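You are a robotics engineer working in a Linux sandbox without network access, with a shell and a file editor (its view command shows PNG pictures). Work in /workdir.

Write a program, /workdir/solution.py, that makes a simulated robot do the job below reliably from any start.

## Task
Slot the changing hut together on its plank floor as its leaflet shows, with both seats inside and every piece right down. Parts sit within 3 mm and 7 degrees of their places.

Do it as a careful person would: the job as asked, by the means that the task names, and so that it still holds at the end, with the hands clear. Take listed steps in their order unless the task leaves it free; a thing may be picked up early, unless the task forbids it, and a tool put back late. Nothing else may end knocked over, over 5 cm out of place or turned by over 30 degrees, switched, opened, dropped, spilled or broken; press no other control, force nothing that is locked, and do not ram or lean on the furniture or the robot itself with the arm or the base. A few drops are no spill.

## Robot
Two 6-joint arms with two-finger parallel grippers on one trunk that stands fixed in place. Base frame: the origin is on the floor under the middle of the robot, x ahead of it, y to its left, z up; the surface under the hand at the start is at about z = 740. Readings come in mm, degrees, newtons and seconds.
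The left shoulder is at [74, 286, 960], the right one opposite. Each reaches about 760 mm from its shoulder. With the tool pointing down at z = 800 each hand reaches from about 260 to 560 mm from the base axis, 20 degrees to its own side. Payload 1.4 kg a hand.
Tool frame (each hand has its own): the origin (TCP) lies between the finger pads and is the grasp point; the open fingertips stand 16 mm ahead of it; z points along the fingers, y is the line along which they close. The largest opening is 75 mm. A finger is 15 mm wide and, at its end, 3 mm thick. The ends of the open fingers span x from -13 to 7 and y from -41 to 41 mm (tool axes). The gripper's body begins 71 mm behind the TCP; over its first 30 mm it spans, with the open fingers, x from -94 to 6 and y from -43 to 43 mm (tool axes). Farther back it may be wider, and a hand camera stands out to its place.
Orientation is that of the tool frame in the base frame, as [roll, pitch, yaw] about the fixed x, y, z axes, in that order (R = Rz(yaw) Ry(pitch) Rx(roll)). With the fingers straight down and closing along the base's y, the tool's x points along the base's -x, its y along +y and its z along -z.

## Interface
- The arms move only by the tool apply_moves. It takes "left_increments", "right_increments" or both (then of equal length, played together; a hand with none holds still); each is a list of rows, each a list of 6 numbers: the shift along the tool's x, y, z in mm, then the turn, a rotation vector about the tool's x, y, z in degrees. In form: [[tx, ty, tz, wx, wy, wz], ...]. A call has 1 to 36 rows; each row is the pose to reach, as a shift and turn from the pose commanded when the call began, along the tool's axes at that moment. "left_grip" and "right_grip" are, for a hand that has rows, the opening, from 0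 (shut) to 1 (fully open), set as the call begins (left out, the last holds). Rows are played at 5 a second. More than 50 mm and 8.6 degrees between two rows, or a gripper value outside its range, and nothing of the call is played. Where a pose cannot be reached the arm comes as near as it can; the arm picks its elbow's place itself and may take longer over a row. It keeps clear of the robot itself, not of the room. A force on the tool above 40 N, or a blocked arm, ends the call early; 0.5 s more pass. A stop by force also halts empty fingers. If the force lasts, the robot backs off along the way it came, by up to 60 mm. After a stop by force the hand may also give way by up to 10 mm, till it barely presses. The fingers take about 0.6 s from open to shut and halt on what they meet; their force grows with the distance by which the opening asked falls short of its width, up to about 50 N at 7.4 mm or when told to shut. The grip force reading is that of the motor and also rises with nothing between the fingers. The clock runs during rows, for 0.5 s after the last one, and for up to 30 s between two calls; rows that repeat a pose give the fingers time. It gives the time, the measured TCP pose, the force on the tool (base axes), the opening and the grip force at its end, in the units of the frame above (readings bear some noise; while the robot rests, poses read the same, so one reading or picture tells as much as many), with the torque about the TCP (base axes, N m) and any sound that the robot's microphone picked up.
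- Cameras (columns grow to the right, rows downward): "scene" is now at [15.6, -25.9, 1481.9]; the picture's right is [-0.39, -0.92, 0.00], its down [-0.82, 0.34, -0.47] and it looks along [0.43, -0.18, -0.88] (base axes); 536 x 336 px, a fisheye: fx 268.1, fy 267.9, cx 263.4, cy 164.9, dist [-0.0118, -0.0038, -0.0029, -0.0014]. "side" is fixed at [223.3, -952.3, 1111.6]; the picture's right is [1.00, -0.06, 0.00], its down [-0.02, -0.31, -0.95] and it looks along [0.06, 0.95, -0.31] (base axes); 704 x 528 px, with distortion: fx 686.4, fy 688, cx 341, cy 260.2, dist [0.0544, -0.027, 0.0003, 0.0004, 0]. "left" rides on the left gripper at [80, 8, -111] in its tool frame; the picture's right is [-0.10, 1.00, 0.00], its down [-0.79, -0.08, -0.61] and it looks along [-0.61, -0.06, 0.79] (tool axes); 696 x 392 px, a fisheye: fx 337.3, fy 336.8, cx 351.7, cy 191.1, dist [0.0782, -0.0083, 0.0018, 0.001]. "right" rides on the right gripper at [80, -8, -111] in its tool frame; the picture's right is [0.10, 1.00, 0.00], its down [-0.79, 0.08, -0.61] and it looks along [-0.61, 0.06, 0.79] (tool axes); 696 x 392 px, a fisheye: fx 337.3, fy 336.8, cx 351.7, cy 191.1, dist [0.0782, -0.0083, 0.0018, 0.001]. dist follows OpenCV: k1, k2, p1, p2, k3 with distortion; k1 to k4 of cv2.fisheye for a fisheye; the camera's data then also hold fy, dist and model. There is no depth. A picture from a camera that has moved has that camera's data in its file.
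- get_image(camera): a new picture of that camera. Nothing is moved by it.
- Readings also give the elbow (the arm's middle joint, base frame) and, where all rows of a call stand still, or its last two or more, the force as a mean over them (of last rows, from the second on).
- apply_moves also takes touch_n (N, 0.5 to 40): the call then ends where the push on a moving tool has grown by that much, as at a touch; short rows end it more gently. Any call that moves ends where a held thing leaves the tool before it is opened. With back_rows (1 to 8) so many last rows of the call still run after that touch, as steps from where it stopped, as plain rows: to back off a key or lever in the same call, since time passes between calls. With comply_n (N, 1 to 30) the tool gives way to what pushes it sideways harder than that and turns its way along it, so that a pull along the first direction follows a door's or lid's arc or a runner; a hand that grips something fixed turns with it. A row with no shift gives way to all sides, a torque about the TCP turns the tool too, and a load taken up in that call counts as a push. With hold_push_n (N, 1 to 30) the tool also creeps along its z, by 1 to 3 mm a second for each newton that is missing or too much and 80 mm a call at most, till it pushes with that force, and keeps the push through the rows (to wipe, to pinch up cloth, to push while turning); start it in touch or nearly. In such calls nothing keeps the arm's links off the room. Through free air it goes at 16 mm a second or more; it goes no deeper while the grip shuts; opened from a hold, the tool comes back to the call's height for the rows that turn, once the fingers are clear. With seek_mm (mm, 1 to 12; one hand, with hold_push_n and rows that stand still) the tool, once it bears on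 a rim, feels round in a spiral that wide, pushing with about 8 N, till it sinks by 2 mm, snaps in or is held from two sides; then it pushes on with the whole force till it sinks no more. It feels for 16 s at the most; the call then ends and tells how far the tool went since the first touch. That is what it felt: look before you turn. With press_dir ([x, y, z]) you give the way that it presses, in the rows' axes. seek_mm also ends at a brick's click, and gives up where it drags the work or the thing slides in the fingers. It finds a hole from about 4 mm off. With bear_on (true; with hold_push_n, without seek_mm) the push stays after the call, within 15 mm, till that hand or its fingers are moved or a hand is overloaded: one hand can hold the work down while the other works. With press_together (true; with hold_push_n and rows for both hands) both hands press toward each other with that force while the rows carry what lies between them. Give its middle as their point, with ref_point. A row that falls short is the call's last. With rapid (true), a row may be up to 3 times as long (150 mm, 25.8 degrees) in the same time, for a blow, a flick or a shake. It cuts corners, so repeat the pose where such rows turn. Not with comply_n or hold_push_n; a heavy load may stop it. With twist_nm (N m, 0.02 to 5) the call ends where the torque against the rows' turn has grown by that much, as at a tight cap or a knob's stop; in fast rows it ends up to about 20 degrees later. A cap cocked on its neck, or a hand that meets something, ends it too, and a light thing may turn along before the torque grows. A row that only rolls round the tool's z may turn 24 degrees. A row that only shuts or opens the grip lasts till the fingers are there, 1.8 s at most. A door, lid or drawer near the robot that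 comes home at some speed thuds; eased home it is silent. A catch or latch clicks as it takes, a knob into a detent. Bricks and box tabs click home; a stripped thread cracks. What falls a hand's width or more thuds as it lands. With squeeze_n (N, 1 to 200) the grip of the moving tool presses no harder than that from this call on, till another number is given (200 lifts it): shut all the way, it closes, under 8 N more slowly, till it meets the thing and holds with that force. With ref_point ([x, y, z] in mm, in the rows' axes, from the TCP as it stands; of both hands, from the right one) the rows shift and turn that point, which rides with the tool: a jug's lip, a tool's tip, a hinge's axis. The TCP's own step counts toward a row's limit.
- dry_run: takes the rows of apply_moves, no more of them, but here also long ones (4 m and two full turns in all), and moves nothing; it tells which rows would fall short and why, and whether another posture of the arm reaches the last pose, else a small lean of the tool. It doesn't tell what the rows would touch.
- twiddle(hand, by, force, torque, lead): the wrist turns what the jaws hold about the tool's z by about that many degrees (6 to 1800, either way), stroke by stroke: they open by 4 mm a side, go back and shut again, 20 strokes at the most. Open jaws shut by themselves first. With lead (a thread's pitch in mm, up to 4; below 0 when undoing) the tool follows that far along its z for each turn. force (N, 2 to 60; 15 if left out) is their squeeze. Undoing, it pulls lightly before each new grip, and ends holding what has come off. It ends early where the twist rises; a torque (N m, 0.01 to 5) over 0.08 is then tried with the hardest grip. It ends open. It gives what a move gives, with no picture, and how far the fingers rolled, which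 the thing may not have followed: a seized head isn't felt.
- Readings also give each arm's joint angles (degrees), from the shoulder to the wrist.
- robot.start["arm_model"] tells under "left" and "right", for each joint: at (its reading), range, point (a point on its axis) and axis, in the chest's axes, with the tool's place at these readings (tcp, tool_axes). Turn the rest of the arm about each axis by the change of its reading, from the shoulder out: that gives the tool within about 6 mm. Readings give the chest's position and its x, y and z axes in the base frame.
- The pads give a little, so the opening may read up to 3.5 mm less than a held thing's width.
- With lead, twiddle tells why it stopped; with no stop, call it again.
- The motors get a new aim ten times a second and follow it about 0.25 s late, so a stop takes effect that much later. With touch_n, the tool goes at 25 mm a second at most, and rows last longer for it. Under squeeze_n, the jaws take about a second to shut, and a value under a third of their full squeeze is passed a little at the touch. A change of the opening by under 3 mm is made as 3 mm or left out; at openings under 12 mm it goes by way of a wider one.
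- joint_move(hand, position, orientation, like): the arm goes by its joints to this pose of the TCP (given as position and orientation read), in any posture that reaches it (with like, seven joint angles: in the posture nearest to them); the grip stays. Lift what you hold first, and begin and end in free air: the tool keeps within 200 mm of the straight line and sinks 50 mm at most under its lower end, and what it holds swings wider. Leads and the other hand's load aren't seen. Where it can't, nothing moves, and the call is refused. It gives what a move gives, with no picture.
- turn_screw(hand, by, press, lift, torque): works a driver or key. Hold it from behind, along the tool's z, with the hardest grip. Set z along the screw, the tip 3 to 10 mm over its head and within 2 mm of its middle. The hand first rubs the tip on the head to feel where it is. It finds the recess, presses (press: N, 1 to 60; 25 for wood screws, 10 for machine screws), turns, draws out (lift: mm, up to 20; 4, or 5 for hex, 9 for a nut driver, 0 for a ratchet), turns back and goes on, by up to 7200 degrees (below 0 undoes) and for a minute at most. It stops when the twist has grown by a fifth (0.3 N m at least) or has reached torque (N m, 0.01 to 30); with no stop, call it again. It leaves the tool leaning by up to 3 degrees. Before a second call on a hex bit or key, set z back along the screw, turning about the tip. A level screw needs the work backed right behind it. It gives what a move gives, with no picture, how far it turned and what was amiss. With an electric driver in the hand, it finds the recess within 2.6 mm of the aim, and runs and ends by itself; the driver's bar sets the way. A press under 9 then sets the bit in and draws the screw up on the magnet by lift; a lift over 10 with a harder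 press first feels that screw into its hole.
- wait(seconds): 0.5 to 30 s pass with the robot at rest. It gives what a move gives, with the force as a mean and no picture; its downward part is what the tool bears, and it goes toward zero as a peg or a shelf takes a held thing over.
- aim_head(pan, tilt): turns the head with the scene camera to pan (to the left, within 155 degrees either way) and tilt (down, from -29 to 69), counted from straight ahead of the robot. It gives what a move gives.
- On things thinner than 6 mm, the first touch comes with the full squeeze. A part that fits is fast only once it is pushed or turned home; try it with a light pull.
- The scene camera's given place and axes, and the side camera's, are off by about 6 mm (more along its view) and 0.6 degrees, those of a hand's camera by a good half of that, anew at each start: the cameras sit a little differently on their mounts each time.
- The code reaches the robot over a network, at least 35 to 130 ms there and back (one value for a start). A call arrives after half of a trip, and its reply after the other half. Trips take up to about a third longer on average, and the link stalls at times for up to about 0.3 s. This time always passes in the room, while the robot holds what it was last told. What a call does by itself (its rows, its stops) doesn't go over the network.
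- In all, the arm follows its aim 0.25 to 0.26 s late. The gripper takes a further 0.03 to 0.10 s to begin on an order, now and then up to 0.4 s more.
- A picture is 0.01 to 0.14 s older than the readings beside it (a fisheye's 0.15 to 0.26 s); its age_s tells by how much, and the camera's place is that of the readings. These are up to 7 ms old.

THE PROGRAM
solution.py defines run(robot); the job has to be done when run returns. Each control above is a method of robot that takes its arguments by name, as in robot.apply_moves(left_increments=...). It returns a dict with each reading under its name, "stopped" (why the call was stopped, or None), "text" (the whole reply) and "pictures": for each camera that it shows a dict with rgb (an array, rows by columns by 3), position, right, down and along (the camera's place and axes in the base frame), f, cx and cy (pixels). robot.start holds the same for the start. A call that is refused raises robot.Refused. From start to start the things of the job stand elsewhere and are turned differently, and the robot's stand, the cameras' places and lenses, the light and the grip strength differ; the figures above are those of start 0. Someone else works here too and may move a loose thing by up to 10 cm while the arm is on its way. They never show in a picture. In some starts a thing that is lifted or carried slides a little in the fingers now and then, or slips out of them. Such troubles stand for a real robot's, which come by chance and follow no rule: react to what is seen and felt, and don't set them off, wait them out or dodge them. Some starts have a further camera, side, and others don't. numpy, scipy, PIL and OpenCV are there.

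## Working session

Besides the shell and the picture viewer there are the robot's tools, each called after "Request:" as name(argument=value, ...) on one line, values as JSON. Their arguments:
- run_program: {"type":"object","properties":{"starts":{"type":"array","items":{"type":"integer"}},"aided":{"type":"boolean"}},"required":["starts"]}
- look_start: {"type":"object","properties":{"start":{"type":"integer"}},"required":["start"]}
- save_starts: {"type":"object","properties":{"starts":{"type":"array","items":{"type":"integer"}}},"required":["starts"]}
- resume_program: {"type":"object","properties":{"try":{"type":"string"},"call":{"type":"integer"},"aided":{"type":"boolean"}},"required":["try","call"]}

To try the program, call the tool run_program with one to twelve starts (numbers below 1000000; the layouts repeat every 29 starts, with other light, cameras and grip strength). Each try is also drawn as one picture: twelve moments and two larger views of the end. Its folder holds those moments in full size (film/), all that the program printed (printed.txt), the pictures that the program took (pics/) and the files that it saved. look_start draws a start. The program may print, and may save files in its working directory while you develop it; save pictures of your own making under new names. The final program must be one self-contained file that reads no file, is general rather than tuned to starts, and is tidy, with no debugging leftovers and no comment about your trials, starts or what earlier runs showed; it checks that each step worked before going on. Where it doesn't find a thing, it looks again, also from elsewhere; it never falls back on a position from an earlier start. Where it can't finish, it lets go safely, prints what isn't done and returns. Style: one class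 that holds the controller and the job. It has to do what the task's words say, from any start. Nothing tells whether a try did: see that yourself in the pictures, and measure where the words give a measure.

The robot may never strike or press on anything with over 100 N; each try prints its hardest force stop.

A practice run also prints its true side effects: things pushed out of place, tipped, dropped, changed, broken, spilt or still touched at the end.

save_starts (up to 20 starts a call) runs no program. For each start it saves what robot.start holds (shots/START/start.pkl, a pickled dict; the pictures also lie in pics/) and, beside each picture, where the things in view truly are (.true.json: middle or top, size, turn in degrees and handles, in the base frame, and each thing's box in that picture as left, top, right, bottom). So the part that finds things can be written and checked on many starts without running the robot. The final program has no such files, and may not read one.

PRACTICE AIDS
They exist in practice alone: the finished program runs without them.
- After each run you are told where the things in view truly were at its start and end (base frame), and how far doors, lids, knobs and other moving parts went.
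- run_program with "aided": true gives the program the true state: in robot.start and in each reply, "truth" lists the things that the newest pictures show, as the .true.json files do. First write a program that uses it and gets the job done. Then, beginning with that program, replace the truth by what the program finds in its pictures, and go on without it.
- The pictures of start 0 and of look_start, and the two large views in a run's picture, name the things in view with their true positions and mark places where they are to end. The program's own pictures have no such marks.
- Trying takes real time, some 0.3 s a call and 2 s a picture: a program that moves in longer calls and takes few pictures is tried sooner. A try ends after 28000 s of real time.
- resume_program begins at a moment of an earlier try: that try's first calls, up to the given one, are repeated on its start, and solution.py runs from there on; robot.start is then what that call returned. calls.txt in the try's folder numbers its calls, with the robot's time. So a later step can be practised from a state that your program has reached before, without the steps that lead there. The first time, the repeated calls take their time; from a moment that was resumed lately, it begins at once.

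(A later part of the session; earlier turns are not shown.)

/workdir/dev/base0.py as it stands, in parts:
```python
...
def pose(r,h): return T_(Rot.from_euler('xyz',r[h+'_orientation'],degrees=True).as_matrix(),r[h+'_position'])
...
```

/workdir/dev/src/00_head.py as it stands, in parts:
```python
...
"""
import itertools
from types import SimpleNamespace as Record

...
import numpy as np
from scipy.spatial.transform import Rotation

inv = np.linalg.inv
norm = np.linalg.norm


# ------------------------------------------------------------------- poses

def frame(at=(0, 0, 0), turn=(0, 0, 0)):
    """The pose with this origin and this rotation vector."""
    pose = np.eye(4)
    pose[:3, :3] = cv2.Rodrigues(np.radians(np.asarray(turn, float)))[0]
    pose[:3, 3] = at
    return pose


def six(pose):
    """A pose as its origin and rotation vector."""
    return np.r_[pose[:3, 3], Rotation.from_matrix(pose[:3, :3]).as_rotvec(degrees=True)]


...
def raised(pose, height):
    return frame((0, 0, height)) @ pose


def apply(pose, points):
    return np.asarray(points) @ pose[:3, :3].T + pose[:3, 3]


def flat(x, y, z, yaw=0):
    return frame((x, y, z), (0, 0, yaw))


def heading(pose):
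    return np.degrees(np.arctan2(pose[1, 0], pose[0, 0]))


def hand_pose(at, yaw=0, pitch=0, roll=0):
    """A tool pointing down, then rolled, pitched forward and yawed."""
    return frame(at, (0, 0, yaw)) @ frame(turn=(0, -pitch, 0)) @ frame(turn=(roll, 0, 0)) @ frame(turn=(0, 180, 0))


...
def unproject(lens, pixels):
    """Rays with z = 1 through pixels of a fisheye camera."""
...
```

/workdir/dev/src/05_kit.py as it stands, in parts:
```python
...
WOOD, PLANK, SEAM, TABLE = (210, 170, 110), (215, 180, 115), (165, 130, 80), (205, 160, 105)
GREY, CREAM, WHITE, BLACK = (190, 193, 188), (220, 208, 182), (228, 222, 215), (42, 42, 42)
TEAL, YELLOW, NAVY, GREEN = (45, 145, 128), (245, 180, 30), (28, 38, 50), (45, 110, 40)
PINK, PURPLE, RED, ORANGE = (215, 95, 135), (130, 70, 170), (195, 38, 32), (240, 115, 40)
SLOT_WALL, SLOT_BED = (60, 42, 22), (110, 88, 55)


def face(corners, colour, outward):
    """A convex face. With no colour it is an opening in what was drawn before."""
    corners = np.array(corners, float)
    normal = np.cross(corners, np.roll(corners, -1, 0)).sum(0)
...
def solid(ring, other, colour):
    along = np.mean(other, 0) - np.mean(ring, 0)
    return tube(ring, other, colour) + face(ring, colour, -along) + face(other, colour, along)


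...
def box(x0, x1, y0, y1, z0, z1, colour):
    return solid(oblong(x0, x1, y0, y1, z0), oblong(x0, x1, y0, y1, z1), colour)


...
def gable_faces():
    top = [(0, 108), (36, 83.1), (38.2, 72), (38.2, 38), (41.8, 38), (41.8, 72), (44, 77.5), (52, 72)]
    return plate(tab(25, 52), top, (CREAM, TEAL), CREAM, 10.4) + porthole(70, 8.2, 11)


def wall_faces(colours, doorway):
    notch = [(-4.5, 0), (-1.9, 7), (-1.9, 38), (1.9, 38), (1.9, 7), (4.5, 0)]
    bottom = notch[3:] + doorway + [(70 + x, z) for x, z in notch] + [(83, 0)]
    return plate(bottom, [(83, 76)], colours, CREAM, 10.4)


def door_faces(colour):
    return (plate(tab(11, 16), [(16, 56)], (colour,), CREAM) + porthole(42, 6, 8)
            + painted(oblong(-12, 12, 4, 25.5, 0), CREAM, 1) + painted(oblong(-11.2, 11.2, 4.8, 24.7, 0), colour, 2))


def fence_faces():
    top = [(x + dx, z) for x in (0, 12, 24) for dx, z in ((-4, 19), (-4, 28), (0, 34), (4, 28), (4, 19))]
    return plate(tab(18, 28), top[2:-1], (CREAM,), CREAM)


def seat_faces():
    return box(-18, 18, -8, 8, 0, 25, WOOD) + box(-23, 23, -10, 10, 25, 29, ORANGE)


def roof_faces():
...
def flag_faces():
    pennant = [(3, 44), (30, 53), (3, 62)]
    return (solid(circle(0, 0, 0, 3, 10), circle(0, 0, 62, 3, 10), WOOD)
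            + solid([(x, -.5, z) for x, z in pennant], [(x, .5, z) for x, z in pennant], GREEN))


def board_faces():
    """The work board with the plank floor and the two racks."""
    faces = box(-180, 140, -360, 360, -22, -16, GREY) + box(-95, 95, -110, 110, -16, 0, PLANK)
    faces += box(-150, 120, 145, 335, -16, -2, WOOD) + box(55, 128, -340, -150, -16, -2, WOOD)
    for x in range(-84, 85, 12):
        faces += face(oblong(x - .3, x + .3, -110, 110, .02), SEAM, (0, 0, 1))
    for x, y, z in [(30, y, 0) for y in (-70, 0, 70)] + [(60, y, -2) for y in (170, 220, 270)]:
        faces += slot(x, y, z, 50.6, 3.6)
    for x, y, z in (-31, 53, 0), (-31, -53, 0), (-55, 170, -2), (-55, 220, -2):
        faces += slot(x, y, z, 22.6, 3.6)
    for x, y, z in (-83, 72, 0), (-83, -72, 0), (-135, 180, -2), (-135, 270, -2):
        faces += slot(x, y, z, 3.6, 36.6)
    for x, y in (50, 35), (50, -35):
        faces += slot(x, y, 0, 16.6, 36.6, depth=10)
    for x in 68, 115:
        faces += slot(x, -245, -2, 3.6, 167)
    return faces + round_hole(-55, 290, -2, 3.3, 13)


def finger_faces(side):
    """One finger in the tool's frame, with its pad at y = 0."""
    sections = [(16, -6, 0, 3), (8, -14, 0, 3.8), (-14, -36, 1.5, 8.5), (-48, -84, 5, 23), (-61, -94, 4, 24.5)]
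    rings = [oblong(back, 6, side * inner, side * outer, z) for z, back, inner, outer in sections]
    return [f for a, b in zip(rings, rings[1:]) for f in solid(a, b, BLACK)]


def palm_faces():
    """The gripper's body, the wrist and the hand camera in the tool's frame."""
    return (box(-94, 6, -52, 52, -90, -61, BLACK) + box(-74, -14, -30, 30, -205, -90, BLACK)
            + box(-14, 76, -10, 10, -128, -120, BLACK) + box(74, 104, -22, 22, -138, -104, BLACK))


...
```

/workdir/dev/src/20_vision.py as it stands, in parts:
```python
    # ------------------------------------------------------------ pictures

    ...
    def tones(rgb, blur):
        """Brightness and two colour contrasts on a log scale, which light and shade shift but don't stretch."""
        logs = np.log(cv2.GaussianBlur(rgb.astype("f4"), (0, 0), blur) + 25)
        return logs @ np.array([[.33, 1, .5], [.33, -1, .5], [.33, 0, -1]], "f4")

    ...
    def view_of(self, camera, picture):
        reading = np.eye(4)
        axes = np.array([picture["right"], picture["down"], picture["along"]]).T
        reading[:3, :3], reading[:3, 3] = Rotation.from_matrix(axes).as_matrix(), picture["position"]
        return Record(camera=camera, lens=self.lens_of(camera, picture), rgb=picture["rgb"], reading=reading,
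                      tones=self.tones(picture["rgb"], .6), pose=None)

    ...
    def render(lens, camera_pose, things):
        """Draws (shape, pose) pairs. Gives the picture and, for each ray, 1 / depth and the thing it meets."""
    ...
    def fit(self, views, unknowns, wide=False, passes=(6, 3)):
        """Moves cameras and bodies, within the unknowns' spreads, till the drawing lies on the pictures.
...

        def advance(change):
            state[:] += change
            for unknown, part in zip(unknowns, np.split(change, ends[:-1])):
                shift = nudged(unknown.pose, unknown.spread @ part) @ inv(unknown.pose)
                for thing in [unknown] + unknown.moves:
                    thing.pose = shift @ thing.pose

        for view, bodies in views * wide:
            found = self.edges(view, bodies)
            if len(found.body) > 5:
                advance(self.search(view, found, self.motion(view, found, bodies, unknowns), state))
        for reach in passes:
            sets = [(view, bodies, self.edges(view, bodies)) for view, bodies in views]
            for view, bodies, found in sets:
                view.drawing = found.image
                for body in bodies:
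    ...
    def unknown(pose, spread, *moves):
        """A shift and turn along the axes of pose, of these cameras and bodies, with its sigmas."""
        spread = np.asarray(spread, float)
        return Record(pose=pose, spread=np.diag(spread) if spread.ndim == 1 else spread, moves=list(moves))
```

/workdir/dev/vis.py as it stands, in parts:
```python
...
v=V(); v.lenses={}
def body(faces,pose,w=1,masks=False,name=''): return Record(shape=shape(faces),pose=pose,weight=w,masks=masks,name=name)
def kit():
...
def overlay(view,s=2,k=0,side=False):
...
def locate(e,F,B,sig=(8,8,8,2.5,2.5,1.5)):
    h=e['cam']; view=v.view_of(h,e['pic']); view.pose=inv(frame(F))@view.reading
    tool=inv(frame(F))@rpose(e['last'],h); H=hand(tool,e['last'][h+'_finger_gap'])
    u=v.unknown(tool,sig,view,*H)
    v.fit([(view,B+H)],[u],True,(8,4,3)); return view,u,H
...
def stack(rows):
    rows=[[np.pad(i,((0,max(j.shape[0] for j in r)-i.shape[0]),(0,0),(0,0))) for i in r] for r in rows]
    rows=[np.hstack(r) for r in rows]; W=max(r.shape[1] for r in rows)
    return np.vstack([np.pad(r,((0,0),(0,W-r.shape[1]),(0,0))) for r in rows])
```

View /tmp/m.png

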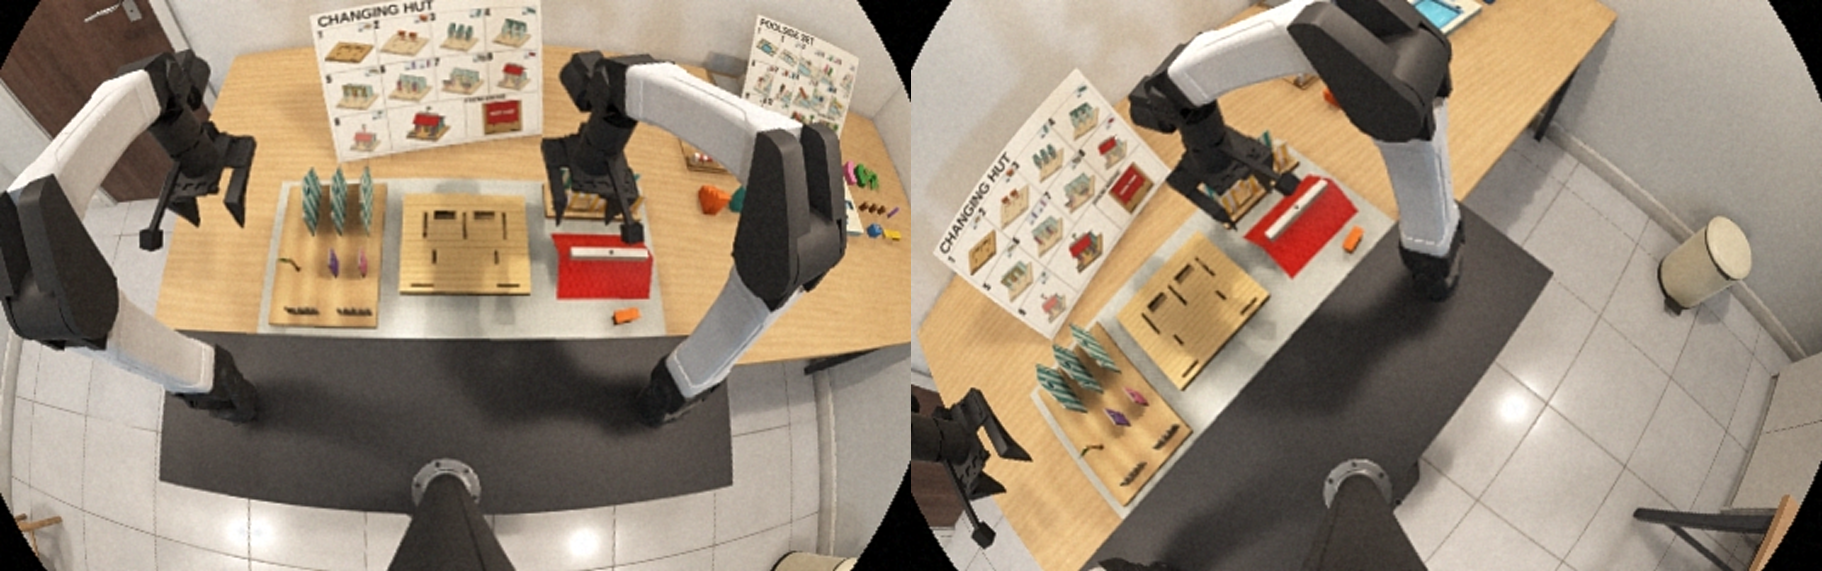

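```bash
cd /workdir; cat > /tmp/s4.py <<'E'
exec(open('dev/vis.py').read())
B=kit()
beam=body(box(-90,160,-480,480,790,855,BLACK),np.eye(4),1)
views=[]
for run,F,idx in(('004_start15',(360,20,762),(10,14,18,22,38,46,68,72)),('008_start25',(410,-30,762),(111,115,147,165))):
    L=pickle.load(open(f'runs/{run}/log.pkl','rb')); v.lenses={}
    for i in idx:
        view,u,H=locate(L[i],F,B)
        if B[0].score<.7: continue
        view.pose=frame(F)@view.pose
        for h in H: h.pose=frame(F)@h.pose
        views.append((view,H+[beam]))
L=pickle.load(open('runs/009_start7/log.pkl','rb')); F=(360,-30,762); v.lenses={}
for e in [e for e in L if e['kind']=='pic']:
    view=v.view_of('scene',e['pic']); view.pose=inv(frame(F))@view.reading
    u=v.unknown(view.pose,(6,6,8,.6,.6,.6),view); v.fit([(view,B)],[u],True,(6,3,3)); print('scene',u.step,B[0].score)
    view.pose=frame(F)@view.pose; views.append((view,[beam]))
for view,bs in views:
    beam.pose=np.eye(4); u=v.unknown(beam.pose,(5,.01,5,.01,.01,.01),beam); v.fit([(view,bs)],[u],True,(8,4,3)); print(view.camera,view.pose[:3,3],u.step[[0,2]],beam.score,beam.count,np.sqrt((u.left**2).sum(1))[[0,2]])
beam.pose=np.eye(4); u=v.unknown(beam.pose,(5,.01,5,.01,.01,.01),beam); v.fit(views,[u],False,(20,12,8,4,3)); print(u.step,beam.score)
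cv2.imwrite('/tmp/m.png',stack([[overlay(views[k][0],1.3) for k in (1,5)],[overlay(views[k][0],1.6) for k in (-2,-1)]]))
E
python3 /tmp/s4.py
```

```text
scene [-3.41  0.07  4.72 -0.29  0.39 -0.32] 0.7739130434782608
scene [-6.18  2.42  3.51 -0.16  0.53 -0.24] 0.7522727272727273
right [291.7  -94.22 910.54] [0.56 2.82] 0.7988505747126436 174 [0.32 0.18]
right [407.38  13.73 910.36] [0.16 2.68] 0.6341463414634146 164 [0.87 0.3 ]
right [386.49  40.18 916.44] [0.27 2.64] 0.6153846153846154 130 [0.9  0.38]
right [284.6   47.4  880.15] [1.17 3.19] 0.8850574712643678 174 [0.25 0.11]
right [ 281.54 -404.88  931.53] [1.31 2.73] 0.6767676767676768 198 [0.39 0.26]
right [ 199.47 -245.5   941.16] [1.77 0.71] 0.43555555555555553 225 [0.21 0.39]
left [275.14 457.85 967.76] [-0.44 -0.39] 0.7085201793721974 223 [0.45 0.42]
left [390.5  474.83 995.22] [-2.64 -0.62] 0.7850877192982456 228 [0.64 0.43]
right [ 297.65 -228.24  877.25] [-0.31  2.17] 0.47674418604651164 86 [0.45 0.24]
right [ 298.37 -227.55  910.94] [-0.57  1.57] 0.6936416184971098 173 [0.28 0.15]
right [ 531.03 -357.88  921.32] [-3.7  2.4] 0.4931506849315068 73 [2.46 0.61]
right [ 378.28 -328.82  911.65] [-0.21  3.29] 0.6153846153846154 104 [0.69 0.28]
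scene [  13.75    3.4  1470.39] [  8.24 -14.41] 0.6812227074235808 229 [0.3  1.27]
scene [  -4.59  -39.77 1470.64] [  7.91 -11.18] 0.6651376146788991 218 [0.35 1.35]
[ 2.26 -0.    3.65 -0.02  0.01 -0.03] 0.6068304872969597
```

View /tmp/m.png

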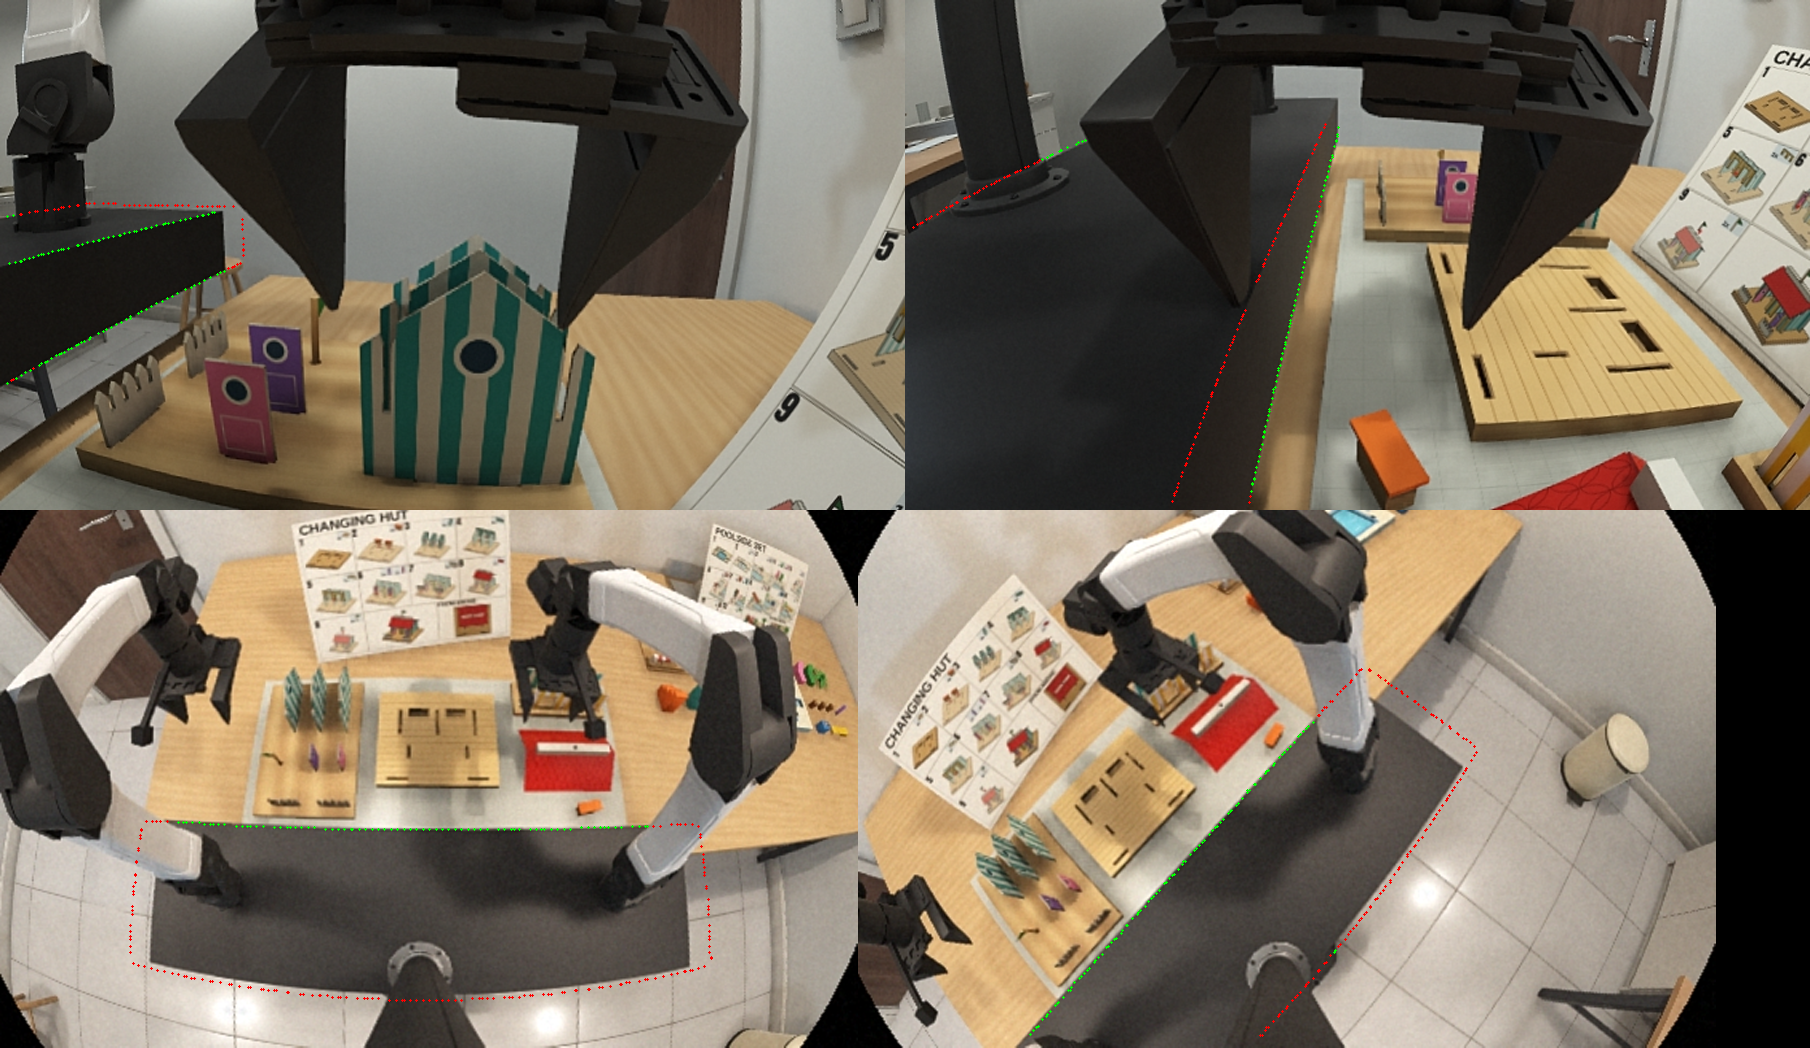

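```bash
cd /workdir; python3 - <<'E'
s=open('dev/src/00_head.py').read()
s=s.replace('''import itertools
from types''','''from itertools import product
from types''').replace("from scipy.spatial.transform import Rotation\n","from scipy.spatial import ConvexHull\nfrom scipy.spatial.transform import Rotation\n")
s=s.replace('''norm = np.linalg.norm
''','''norm = np.linalg.norm

JOINTS = [0, 1, 3, 4, 5, 6]                         # the readings that belong to real joints
FRICTION = np.array([.35, 1.3, .9, .7, .6, .6])     # how far each joint trails its command
NEUTRAL = np.array([20., 20, 95, 60, 90, 0])
PARKED = np.array([-20., -15, 105, 65, 90, 0])
SAME = np.eye(4)


class Trouble(Exception):
    """A step did not work, and the piece has to be tried again."""
''')
s=s.replace('''    return np.r_[pose[:3, 3], Rotation.from_matrix(pose[:3, :3]).as_rotvec(degrees=True)]
''','''    return np.concatenate([pose[:3, 3], np.degrees(cv2.Rodrigues(pose[:3, :3])[0][:, 0])])


def difference(pose, other):
    """The shift and turn that lead from one pose to the other, along the floor's axes."""
    step = six(other @ inv(pose))
    step[:3] = other[:3, 3] - pose[:3, 3]
    return step


def displaced(pose, step):
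    """The pose after a shift and turn along the floor's axes."""
    return frame(pose[:3, 3] + step[:3], step[3:]) @ frame(-pose[:3, 3]) @ pose
''')
s=s.replace('''def heading(pose):
    return np.degrees(np.arctan2(pose[1, 0], pose[0, 0]))


''','''def cross(a, b):
    return a[..., [1, 2, 0]] * b[..., [2, 0, 1]] - a[..., [2, 0, 1]] * b[..., [1, 2, 0]]


def twists(axes, points, at):
    """The shift and turn at a place for one degree about each axis, as columns."""
    return np.vstack([np.radians(cross(axes, at - points)).T, axes.T])


''')
open('dev/src/00_head.py','w').write(s)

s=open('dev/src/05_kit.py').read()
s=s.replace("(-48, -84, 5, 23), (-61, -94, 4, 24.5)]","(-47, -90, 5, 23), (-61, -94, 4, 24.5)]")
a=s.index('def board_faces'); b=s.index('    for x in range(-84')
s=s[:a]+'''def board_faces():
    """The work board with the plank floor and the two racks."""
    faces = [f for *extent, colour in GROUND[1:] for f in box(*extent, colour)]
'''+s[b:]
s=s.replace('''SLOT_WALL, SLOT_BED = (60, 42, 22), (110, 88, 55)
''','''SLOT_WALL, SLOT_BED = (60, 42, 22), (110, 88, 55)

GROUND = [(-900, 900, -1200, 1200, -90, -22, TABLE), (-180, 140, -360, 360, -22, -16, GREY),
          (-95, 95, -110, 110, -16, 0, PLANK), (-150, 120, 145, 335, -16, -2, WOOD), (55, 128, -340, -150, -16, -2, WOOD)]
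BEAM = (-80, 161, -435, 435, 790, 860)              # the robot's shoulder beam, in its base frame
''')
a=s.index('def palm_faces')
s=s[:a]+'''def palm_blocks():
    """The gripper's body, the wrist and the hand camera in the tool's frame."""
    return [box(-94, 6, -52, 52, -90, -61, BLACK), box(-74, -14, -30, 30, -205, -90, BLACK),
            box(-14, 76, -10, 10, -128, -120, BLACK), box(74, 104, -22, 22, -138, -104, BLACK)]


def hull(points):
    """The planes of the convex hull of points."""
    return np.unique(ConvexHull(np.reshape(points, (-1, 3))).equations.round(4), axis=0)


def block(x0, x1, y0, y1, z0, z1):
    return hull(list(product((x0, x1), (y0, y1), (z0, z1))))


def skin(faces, spacing):
    """Points all over the faces."""
    points = []
    for corners, _, _ in faces:
        for triangle in (corners[[0, i - 1, i]] for i in range(2, len(corners))):
            count = int(2 * np.ptp(triangle, axis=0).max() / spacing) + 1
            a, b = np.tril_indices(count + 1)
            points.append(np.stack([count - a, a - b, b], 1) @ triangle / count)
    points = np.vstack(points)
    points = points[np.argsort(-norm(points - points.mean(0), axis=1))]
    return points[np.unique(np.floor(points / spacing), axis=0, return_index=True)[1]]


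def shape(faces):
    """Faces packed for drawing."""
    rims = [(c[:, None] + (np.roll(c, -1, 0) - c)[:, None] * np.arange(4)[:, None] / 4).reshape(-1, 3)
            for c, _, _ in faces]
    return Record(rims=np.vstack(rims), starts=np.cumsum([0] + [len(r) for r in rims]),
                  normals=np.array([n for _, n, _ in faces]), opening=[c is None for _, _, c in faces],
                  colours=np.array([c or BLACK for _, _, c in faces], float), planes=hull(np.vstack(rims)))


def body(mesh, pose, weight=0., masks=False):
    """A thing in the drawing. Its edges count with weight; one that masks hides the edges near its outline."""
    return Record(shape=mesh, pose=pose, weight=weight, masks=masks, score=0, count=0)


'''
open('dev/src/05_kit.py','w').write(s)
E
cat > dev/src/07_pieces.py <<'E'
# ------------------------------------------------------------------ pieces

def grips_at(spots, width, best_pitch):
    """Ways to hold a piece across its y at these (x, z, cost), from either end and at many pitches."""
    return [Record(pose=hand_pose((x, 0, z), yaw, pitch), width=width, cost=cost + abs(pitch - best_pitch) / 15)
            for (x, z, cost), yaw, pitch in product(spots, (0, 180), range(-20, 71, 10))]


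def seat_grips():
    """A seat is held across its top or, which also serves for a tipped one, by the ends of its top."""
    lengthwise = [Record(pose=hand_pose((0, 0, 27), yaw, pitch) @ frame((0, 0, -back)), width=46,
                         cost=1 + back / 6 + min(abs(pitch - 10), 45) / 15)
                  for yaw, pitch, back in product((90, -90), range(-115, 116, 5), (6, 12))]
    return grips_at([(0, 33, 0)], 20, 10) + lengthwise


def piece(name, faces, colour, start, goal, grips, entries, slack, **more):
    """A piece of the kit.

    entries are the heights over its place at which it is lined up within slack, just before it meets a guide.
    stops are places where it may wait for the other hand or for a new grip; lies are the ways it rests when loose.
    """
    part = body(shape(faces), start)
    vars(part).update(dict(name=name, colour=colour, goal=goal, grips=grips, entries=entries, slack=np.array(slack),
                           skin=skin(faces, 6), stops=[], lies=[], turns=[0], loose=start is None), **more)
    return part


def leaflet_steps():
    """The pieces in the order of the leaflet, with their places in the racks and in the hut."""
    tipped = [frame((0, 0, 8), (turn, 0, 0)) for turn in (85, -85)]
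    spots = list(product([(-45, 0, 0), (-135, -40, -16), (-135, 60, -16)], range(0, 360, 30)))
    upright = [flat(*at, yaw) @ frame((0, 0, abs(lean) / 7), (lean, 0, 0)) for at, yaw in spots for lean in (0, 12, -12)
               if yaw < 180]
    seats = [piece("seat", seat_faces(), ORANGE, None, flat(50, y, -10, 90), seat_grips(), [13], (.7, .6, 2, 2, 2, 1.5),
                   turns=[0, 180], lies=[SAME] + tipped,
                   stops=[upright, [flat(*at, yaw) @ tipped[0] for at, yaw in spots]]) for y in (35, -35)]
    gables = [piece("gable", gable_faces(), TEAL, flat(60, 220 + 50 * i, -2), flat(30, 70 * i, 0),
                    grips_at([(0, 90, 0), (15, 80, 1), (-15, 80, 1)], 3, 10), [13], (1.2, .5, 2, 1.5, 1.5, .8),
                    stops=[[flat(30, 70 * j, 0)] for j in range(i + 1, 2)]) for i in (-1, 0, 1)]
    along = [(x, z, abs(x) / 25 + (z - 66) / 6) for x in range(-60, 61, 10) for z in (66, 73)]
    walls = [piece(name, wall_faces(colours, doorway), colours[1], flat(rack, -245, -13, 90), flat(x, 0, 0, 90),
                   grips_at(along, 3, 10), [84, 46], (1, 1, 3, 1.5, 1, .7))
             for name, colours, doorway, rack, x in (
                 ("plain wall", (CREAM, TEAL), [], 115, 70),
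                 ("doorway wall", (WHITE, YELLOW), [(19, 0), (19, 58), (51, 58), (51, 0)], 68, -10))]
    doors = [piece(name, door_faces(colour), colour, flat(-55, rack, -2), flat(-31, y, 0),
                   grips_at([(0, 46, 0), (-7, 46, .5), (7, 46, .5)], 3, 20), [13], (.9, .6, 2, 2, 2, 2),
                   stops=[[flat(-31, -y, 0)]] * (y < 0))
             for name, colour, rack, y in (("purple door", PURPLE, 220, -53), ("pink door", PINK, 170, 53))]
    fences = [piece("fence", fence_faces(), CREAM, flat(-135, rack, -2, 90), flat(-83, y, 0, 90),
                    grips_at([(0, 24, 0)], 3, 10), [13], (1.2, .6, 2, 2, 2, 1.2),
                    stops=[[flat(-83, -y, 0, 90)]] * (y < 0)) for rack, y in ((180, -72), (270, 72))]
    roof = piece("roof", roof_faces(), RED, None, flat(30, 0, 65.5, 90),
                 grips_at([(x, 61.5, abs(x) / 20) for x in range(-60, 61, 20)], 14, 10), [23], (.7, 1.5, 2, 2, 1.2, 1),
                 turns=[0, 180], lies=[SAME])
    flag = piece("flag", flag_faces(), GREEN, flat(-55, 290, -14.5, 90) @ frame(turn=(0, 4, 0)), flat(30, 0, 114, -90),
                 grips_at([(0, 38, 0)], 6, 20), [16], (.6, .6, 2, 2, 2, 3))
    return seats + gables + walls + doors + fences + [roof, flag]


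E
cat > dev/src/15_arms.py <<'E'
    # ---------------------------------------------------------------- arms

    def arm_of(self, name):
        """An arm's geometry, and what is known so far of how its true place differs from its readings."""
        start = self.robot.start
        model = start["arm_model"][name]
        chest, tool = frame(start["chest position"]), frame(model["tcp"])
        chest[:3, :3], tool[:3, :3] = (Rotation.from_matrix(np.transpose(axes)).as_matrix()
                                       for axes in (start["chest axes"], model["tool_axes"]))
        axes, limits = np.array(model["axis"])[JOINTS], np.array(model["range"])[JOINTS]
        doubts = [2] * 6 + [0, .3, .4, 1.5, 1.5, 0] + [.5] * 6 + [7] * 3 + [.5] * 3 + [1.5] * 3 + [.4] * 3
        arm = Record(name=name, chest=chest, flange=tool, axes=axes / norm(axes, axis=1, keepdims=True),
                     points=np.array(model["point"])[JOINTS], rest=np.array(model["at"])[JOINTS],
                     low=limits[:, 0] + (3, 3, 28, 2, 3, 3), high=limits[:, 1] - (3, 3, 3, 2, 3, 3),
                     errors=np.zeros(len(doubts)), doubt=np.diag(np.square(doubts)), rest_error=np.zeros(6),
                     seen=NEUTRAL, part=None, hold=None)
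        self.read(arm, start)
        arm.aim = arm.angles
        arm.mount = inv(self.posture(arm, arm.angles).read) @ self.base @ self.view_of(name, start["pictures"][name]).reading
        return arm

    def posture(self, arm, angles):
        """Where the motors put the tool at these angles (read), and where it then truly is (tool)."""
        pose, axes, points = self.base @ arm.chest, np.empty((6, 3)), np.empty((6, 3))
        for i, turn in enumerate(angles - arm.rest):
            axes[i], points[i] = pose[:3, :3] @ arm.axes[i], apply(pose, arm.points[i])
            joint = frame(turn=arm.axes[i] * turn)
            joint[:3, 3] = arm.points[i] - joint[:3, :3] @ arm.points[i]
            pose = pose @ joint
        read = pose @ arm.flange
        rates = twists(axes, points, read[:3, 3])
        masses = np.array([points[2], points[3], apply(read, (-35, 0, -100))])
        levers = cross(axes[:, None], masses - points[:, None])[..., 2]
        loads = (levers * (np.arange(6)[:, None] < (2, 3, 6))).sum(1) / 100
        shifts, own = np.eye(6), np.zeros((6, 6))
        shifts[:, 3:] = twists(np.eye(3), 0, read[:3, 3])
        own[:3, :3] = own[3:, 3:] = read[:3, :3]
        terms = np.hstack([rates, rates * loads, rates * (angles - NEUTRAL) / 100, shifts, own])
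        nearness = np.exp(-((angles - arm.seen) ** 2).sum() / 40 ** 2)
        return Record(read=read, tool=displaced(read, terms @ arm.errors + nearness * arm.rest_error),
                      axes=axes, points=points, rates=rates, terms=terms)

    def spread(self, arm):
        """How far the tool may be from where it is thought to be, as a covariance."""
        terms = self.posture(arm, arm.angles).terms
        return terms @ arm.doubt @ terms.T + np.diag(np.square([.9] * 3 + [.3] * 3))

    def learn(self, arm, tool, improve):
        """Takes note of the tool's true pose; with improve, also of the joints' offsets and sag that it tells of."""
        posture = self.posture(arm, arm.angles)
        error = difference(posture.read, tool)
        if improve:
            gain = arm.doubt @ posture.terms.T @ inv(self.spread(arm))
            arm.errors = arm.errors + gain @ (error - posture.terms @ arm.errors)
            arm.doubt = arm.doubt - gain @ posture.terms @ arm.doubt
        arm.rest_error, arm.seen = error - posture.terms @ arm.errors, arm.angles
        self.update(arm)

    def update(self, arm):
        arm.tool = self.posture(arm, arm.angles).tool
        if arm.part:
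            arm.part.pose = arm.tool @ arm.hold

    def read(self, arm, reply):
        """Takes an arm's readings. The tool's pose is read more finely than the joints, so it refines them."""
        pose = frame(reply[arm.name + "_position"])
        pose[:3, :3] = Rotation.from_euler("xyz", reply[arm.name + "_orientation"], degrees=True).as_matrix()
        angles = np.array(reply[arm.name + "_joint angles"])[JOINTS]
        posture = self.posture(arm, angles)
        miss = posture.rates.T @ difference(posture.read, self.base @ pose)
        arm.angles = angles + np.linalg.solve(posture.rates.T @ posture.rates + np.eye(6), miss)
        arm.gap = reply[arm.name + "_finger_gap"]
        self.update(arm)

    def solve(self, arm, goal, angles=NEUTRAL, hold=SAME):
        """Joint angles that bring the tool, or what it holds, to the goal, and the miss. At a limit the turn gives way."""
        weights = np.array([1, 1, 1, .3, .3, .3])
        for _ in range(30):
            posture = self.posture(arm, angles)
            pose = posture.tool @ hold
            miss, rates = difference(pose, goal), twists(posture.axes, posture.points, pose[:3, 3]) * weights[:, None]
            for _ in range(4):
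                step = np.linalg.solve(rates.T @ rates + 1e-3 * np.eye(6), rates.T @ (miss * weights))
                blocked = (angles <= arm.low) & (step < 0) | (angles >= arm.high) & (step > 0)
                if not blocked.any():
                    break
                rates[:, blocked] = 0
            size = np.abs(step).max()
            angles = np.clip(angles + step * 20 / max(size, 20), arm.low, arm.high)
            if size < .02:
                break
        return angles, miss

    # -------------------------------------------------------------- moving

    def play(self, arm, path, **options):
        """Commands one set of joint angles after the other."""
        for first in range(0, len(path), 36):
            command = inv(self.posture(arm, arm.aim).read)
            rows = [six(command @ self.posture(arm, angles).read).tolist() for angles in path[first:first + 36]]
            reply = self.robot.apply_moves(**{arm.name + "_increments": rows}, **options)
            arm.aim = path[first + len(rows) - 1]
            for each in self.arms:
                self.read(each, reply)
            if reply["stopped"] or "out of reach" in reply["text"]:
                arm.aim = arm.angles
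                raise Trouble(f"the {arm.name} arm stopped short ({reply['stopped'] or 'out of reach'})")

    def lengths(self, arm, path):
        """The way along a path, in mm, with a degree counted as 5 mm."""
        poses = [self.posture(arm, angles).read for angles in path]
        steps = np.array([difference(a, b) for a, b in zip(poses, poses[1:])]).reshape(-1, 2, 3)
        return np.r_[0, np.cumsum((norm(steps, axis=2) * (1, 5)).max(1) + 1e-6)]

    def follow(self, arm, path, pace):
        """Goes along a path by about pace mm a row, leading each joint by what its friction holds it back."""
        lengths = self.lengths(arm, path)
        if lengths[-1] < 1:
            return
        speeds = np.ones(int(lengths[-1] / pace) + 3)
        speeds[[0, -1]], speeds[[1, -2]] = .3, .7
        ways = np.r_[0, np.cumsum(speeds)] * lengths[-1] / speeds.sum()
        rows = np.stack([np.interp(ways, lengths, joint) for joint in np.transpose(path)], 1)
        rows = rows[1:] + .8 * FRICTION * np.clip(np.diff(rows, axis=0) / .03, -1, 1)
        self.play(arm, list(rows) + [rows[-1], path[-1]])

    def settle(self, arm, angles, free=True, swing=1.4):
        """Shakes the joints ever less about these angles, so that friction no longer holds them off."""
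        axes = self.posture(arm, angles).axes
        signs = np.sign([1, 1, -axes[1] @ axes[2], -axes[1] @ axes[3], 1, -axes[0] @ axes[5] + 1e-9])
        swings = np.linspace(swing, .7, 20) * np.resize([-1, -1, 1, 1], 20)
        self.play(arm, [angles + size * signs * FRICTION for size in swings] + [angles])
        if free:
            arm.aim = arm.aim + .5 * (arm.angles - arm.aim)

    def line(self, arm, angles, goal, hold=SAME):
        """Joint angles along the straight line from a posture to a goal."""
        start = self.posture(arm, angles).tool @ hold
        step, path = difference(start, goal), [angles]
        for share in np.linspace(0, 1, int(norm(step[:3]) / 15) + 2)[1:]:
            path.append(self.solve(arm, displaced(start, share * step), path[-1], hold)[0])
        return path

    def glide(self, arm, goal, hold=SAME, settle=True, free=True):
        """Brings the tool, or what it holds, straight and slowly to the goal."""
        path = self.line(arm, arm.aim, goal, hold)
        self.follow(arm, path, 8)
        if settle:
            self.settle(arm, path[-1], free)

    def travel(self, arm, angles):
        """Takes an arm to a posture by a clear way; if there is none, the other arm makes room."""
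        path = self.route(arm, angles)
        other = self.other(arm)
        if path is None and not other.part:
            self.follow(other, self.route(other, PARKED) or [other.aim, other.aim], 28)
            path = self.route(arm, angles)
        if path is None:
            raise Trouble(f"the {arm.name} arm has no clear way")
        self.follow(arm, path, 28)

    def fingers(self, arm, gap, **options):
        self.play(arm, [arm.aim] * 3, **{arm.name + "_grip": min(gap / 75, 1)}, **options)

    def other(self, arm):
        return self.arms[arm is self.arms[0]]

E
cat > dev/src/17_plan.py <<'E'
    # ------------------------------------------------------------ planning

    def hand(self, tool, gap):
        """The bodies of a gripper."""
        fingers = [body(mesh, tool @ frame((0, side * gap / 2, 0)), masks=True) for side, mesh in self.finger.items()]
        return fingers + [body(mesh, tool, masks=True) for mesh in self.palm]

    def bulk(self, arm, angles, gap):
        """An arm as convex solids."""
        posture = self.posture(arm, angles)
        joints = np.vstack([posture.points[0] - (0, 0, 60), posture.points[1:5]])
        cube = np.array(list(product((-32, 32), repeat=3)))
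        return ([b.shape.planes @ inv(b.pose) for b in self.hand(posture.tool, gap)]
                + [hull(joints[i:i + 2, None] + cube) for i in range(4)])

    def obstacles(self, without=None):
        """The table with all that stands on it, room for the leaflet and the other toys, and the robot's body."""
        leaflet = hull([(x, y, z) for y in (-900, 900) for x, z in ((140, -22), (340, 245), (340, -22))])
        fixed = [block(*extent[:6]) for extent in GROUND] + [leaflet, block(-400, 400, -900, -475, -22, 90)]
        robot = [block(*BEAM), block(20, 105, 255, 345, 860, 1000), block(20, 105, -345, -255, 860, 1000)]
        return (fixed + [planes @ inv(self.base) for planes in robot]
                + [p.shape.planes @ inv(p.pose) for p in self.parts if p is not without and p.pose is not None])

    @staticmethod
    def distance(points, solids):
        """For each point, about how far it is from the nearest solid."""
        planes = np.vstack(solids).astype("f4")
        heights = planes[:, :3] @ points.T.astype("f4") + planes[:, 3:]
        ends = np.cumsum([len(s) for s in solids])
        return np.min([heights[end - len(s):end].max(0) for s, end in zip(solids, ends)], 0)

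    def clearance(self, arm, angles, gap, solids, load=False):
        """The room around an arm, and with load around its piece. Wrist and camera are to keep more than the fingers."""
        posture = self.posture(arm, angles)
        hand = np.vstack([points + (0, side * gap / 2, 0) for side, points in self.finger_skin.items()] + [self.palm_skin])
        links = np.vstack([np.linspace(*posture.points[i:i + 2], 8) for i in (2, 3)])
        points = [apply(posture.tool, hand), links]
        margins = [np.clip(-hand[:, 2] / 15, 0, 8), np.full(len(links), 45)]
        if load and arm.part:
            points.append(apply(posture.tool @ arm.hold, arm.part.skin))
            margins.append(np.zeros(len(points[-1])))
        room = (self.distance(np.vstack(points), solids) - np.concatenate(margins)).min()
        commanded = self.distance(apply(inv(self.base) @ posture.read, hand), [self.beam.shape.planes]).min()
        return room if commanded > 6 else min(room, commanded - 6)

    def route(self, arm, angles):
        """The lowest way up, across and down that keeps clear of everything, or None."""
        other = self.other(arm)
        solids = self.obstacles(arm.part) + self.bulk(other, other.angles, other.gap)
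        ends = [[arm.aim], [angles]]
        rooms = [self.clearance(arm, end[0], arm.gap, solids, True) for end in ends]
        best, least = None, -12
        for height in (-50, 50, 80, 110, 140, 170, 200, 240, 280):
            for end in ends:
                pose = self.posture(arm, end[-1]).tool
                if pose[2, 3] < height:
                    end += self.line(arm, end[-1], raised(pose, height - pose[2, 3]))[1:]
            count = int(np.abs(ends[0][-1] - ends[1][-1]).max() / 2.5) + 2
            path = ends[0][:-1] + list(np.linspace(ends[0][-1], ends[1][-1], count)) + ends[1][-2::-1]
            ways = self.lengths(arm, path)
            needs = np.minimum(np.minimum(rooms[0] + .2 * ways, rooms[1] + .2 * (ways[-1] - ways)) - 2, 20)
            spare = 0
            for i in np.random.default_rng(0).permutation(len(path)):
                room = self.clearance(arm, path[i], arm.gap, solids, True)
                spare = min(spare, room - needs[i] if room >= min(needs[i], 4) else -np.inf)
                if spare <= least:
                    break
            if spare > least:
                best, least = path, spare
            if least > -1:
                break
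        return best

    @staticmethod
    def lifted(part):
        """Where a piece is first lifted to."""
        return raised(part.pose, 24)

    def rate(self, move, solids, bound):
        """The cost of a move: its grip, the tilt that the arm's reach forces on it, and how tight the room is."""
        part, grip = move.part, move.grip
        cost, angles, move.postures = move.cost, NEUTRAL, []
        back = grip.pose @ frame((0, 0, -60))
        stations = [(move.goal @ grip.pose, 1.5), (raised(move.goal, part.entries[0] + 8) @ grip.pose, 5),
                    (move.goal @ back, 15), (part.pose @ grip.pose, 13), (part.pose @ back, 15),
                    (self.lifted(part) @ grip.pose, 15)]
        for i, (pose, tilt) in enumerate(stations):
            angles, miss = self.solve(move.arm, pose, NEUTRAL if i == 3 else angles)
            if norm(miss[:3]) > 1 or norm(miss[3:]) > tilt:
                return np.inf
            cost += 8 * norm(miss[3:]) / tilt
            move.postures.append(angles)
            if cost > bound:
                return np.inf
        room = min(self.clearance(move.arm, angles, grip.width + 16, solids) for angles in move.postures)
        return cost + 12 / (room + 1) if room > .5 else np.inf

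    def plan(self, part):
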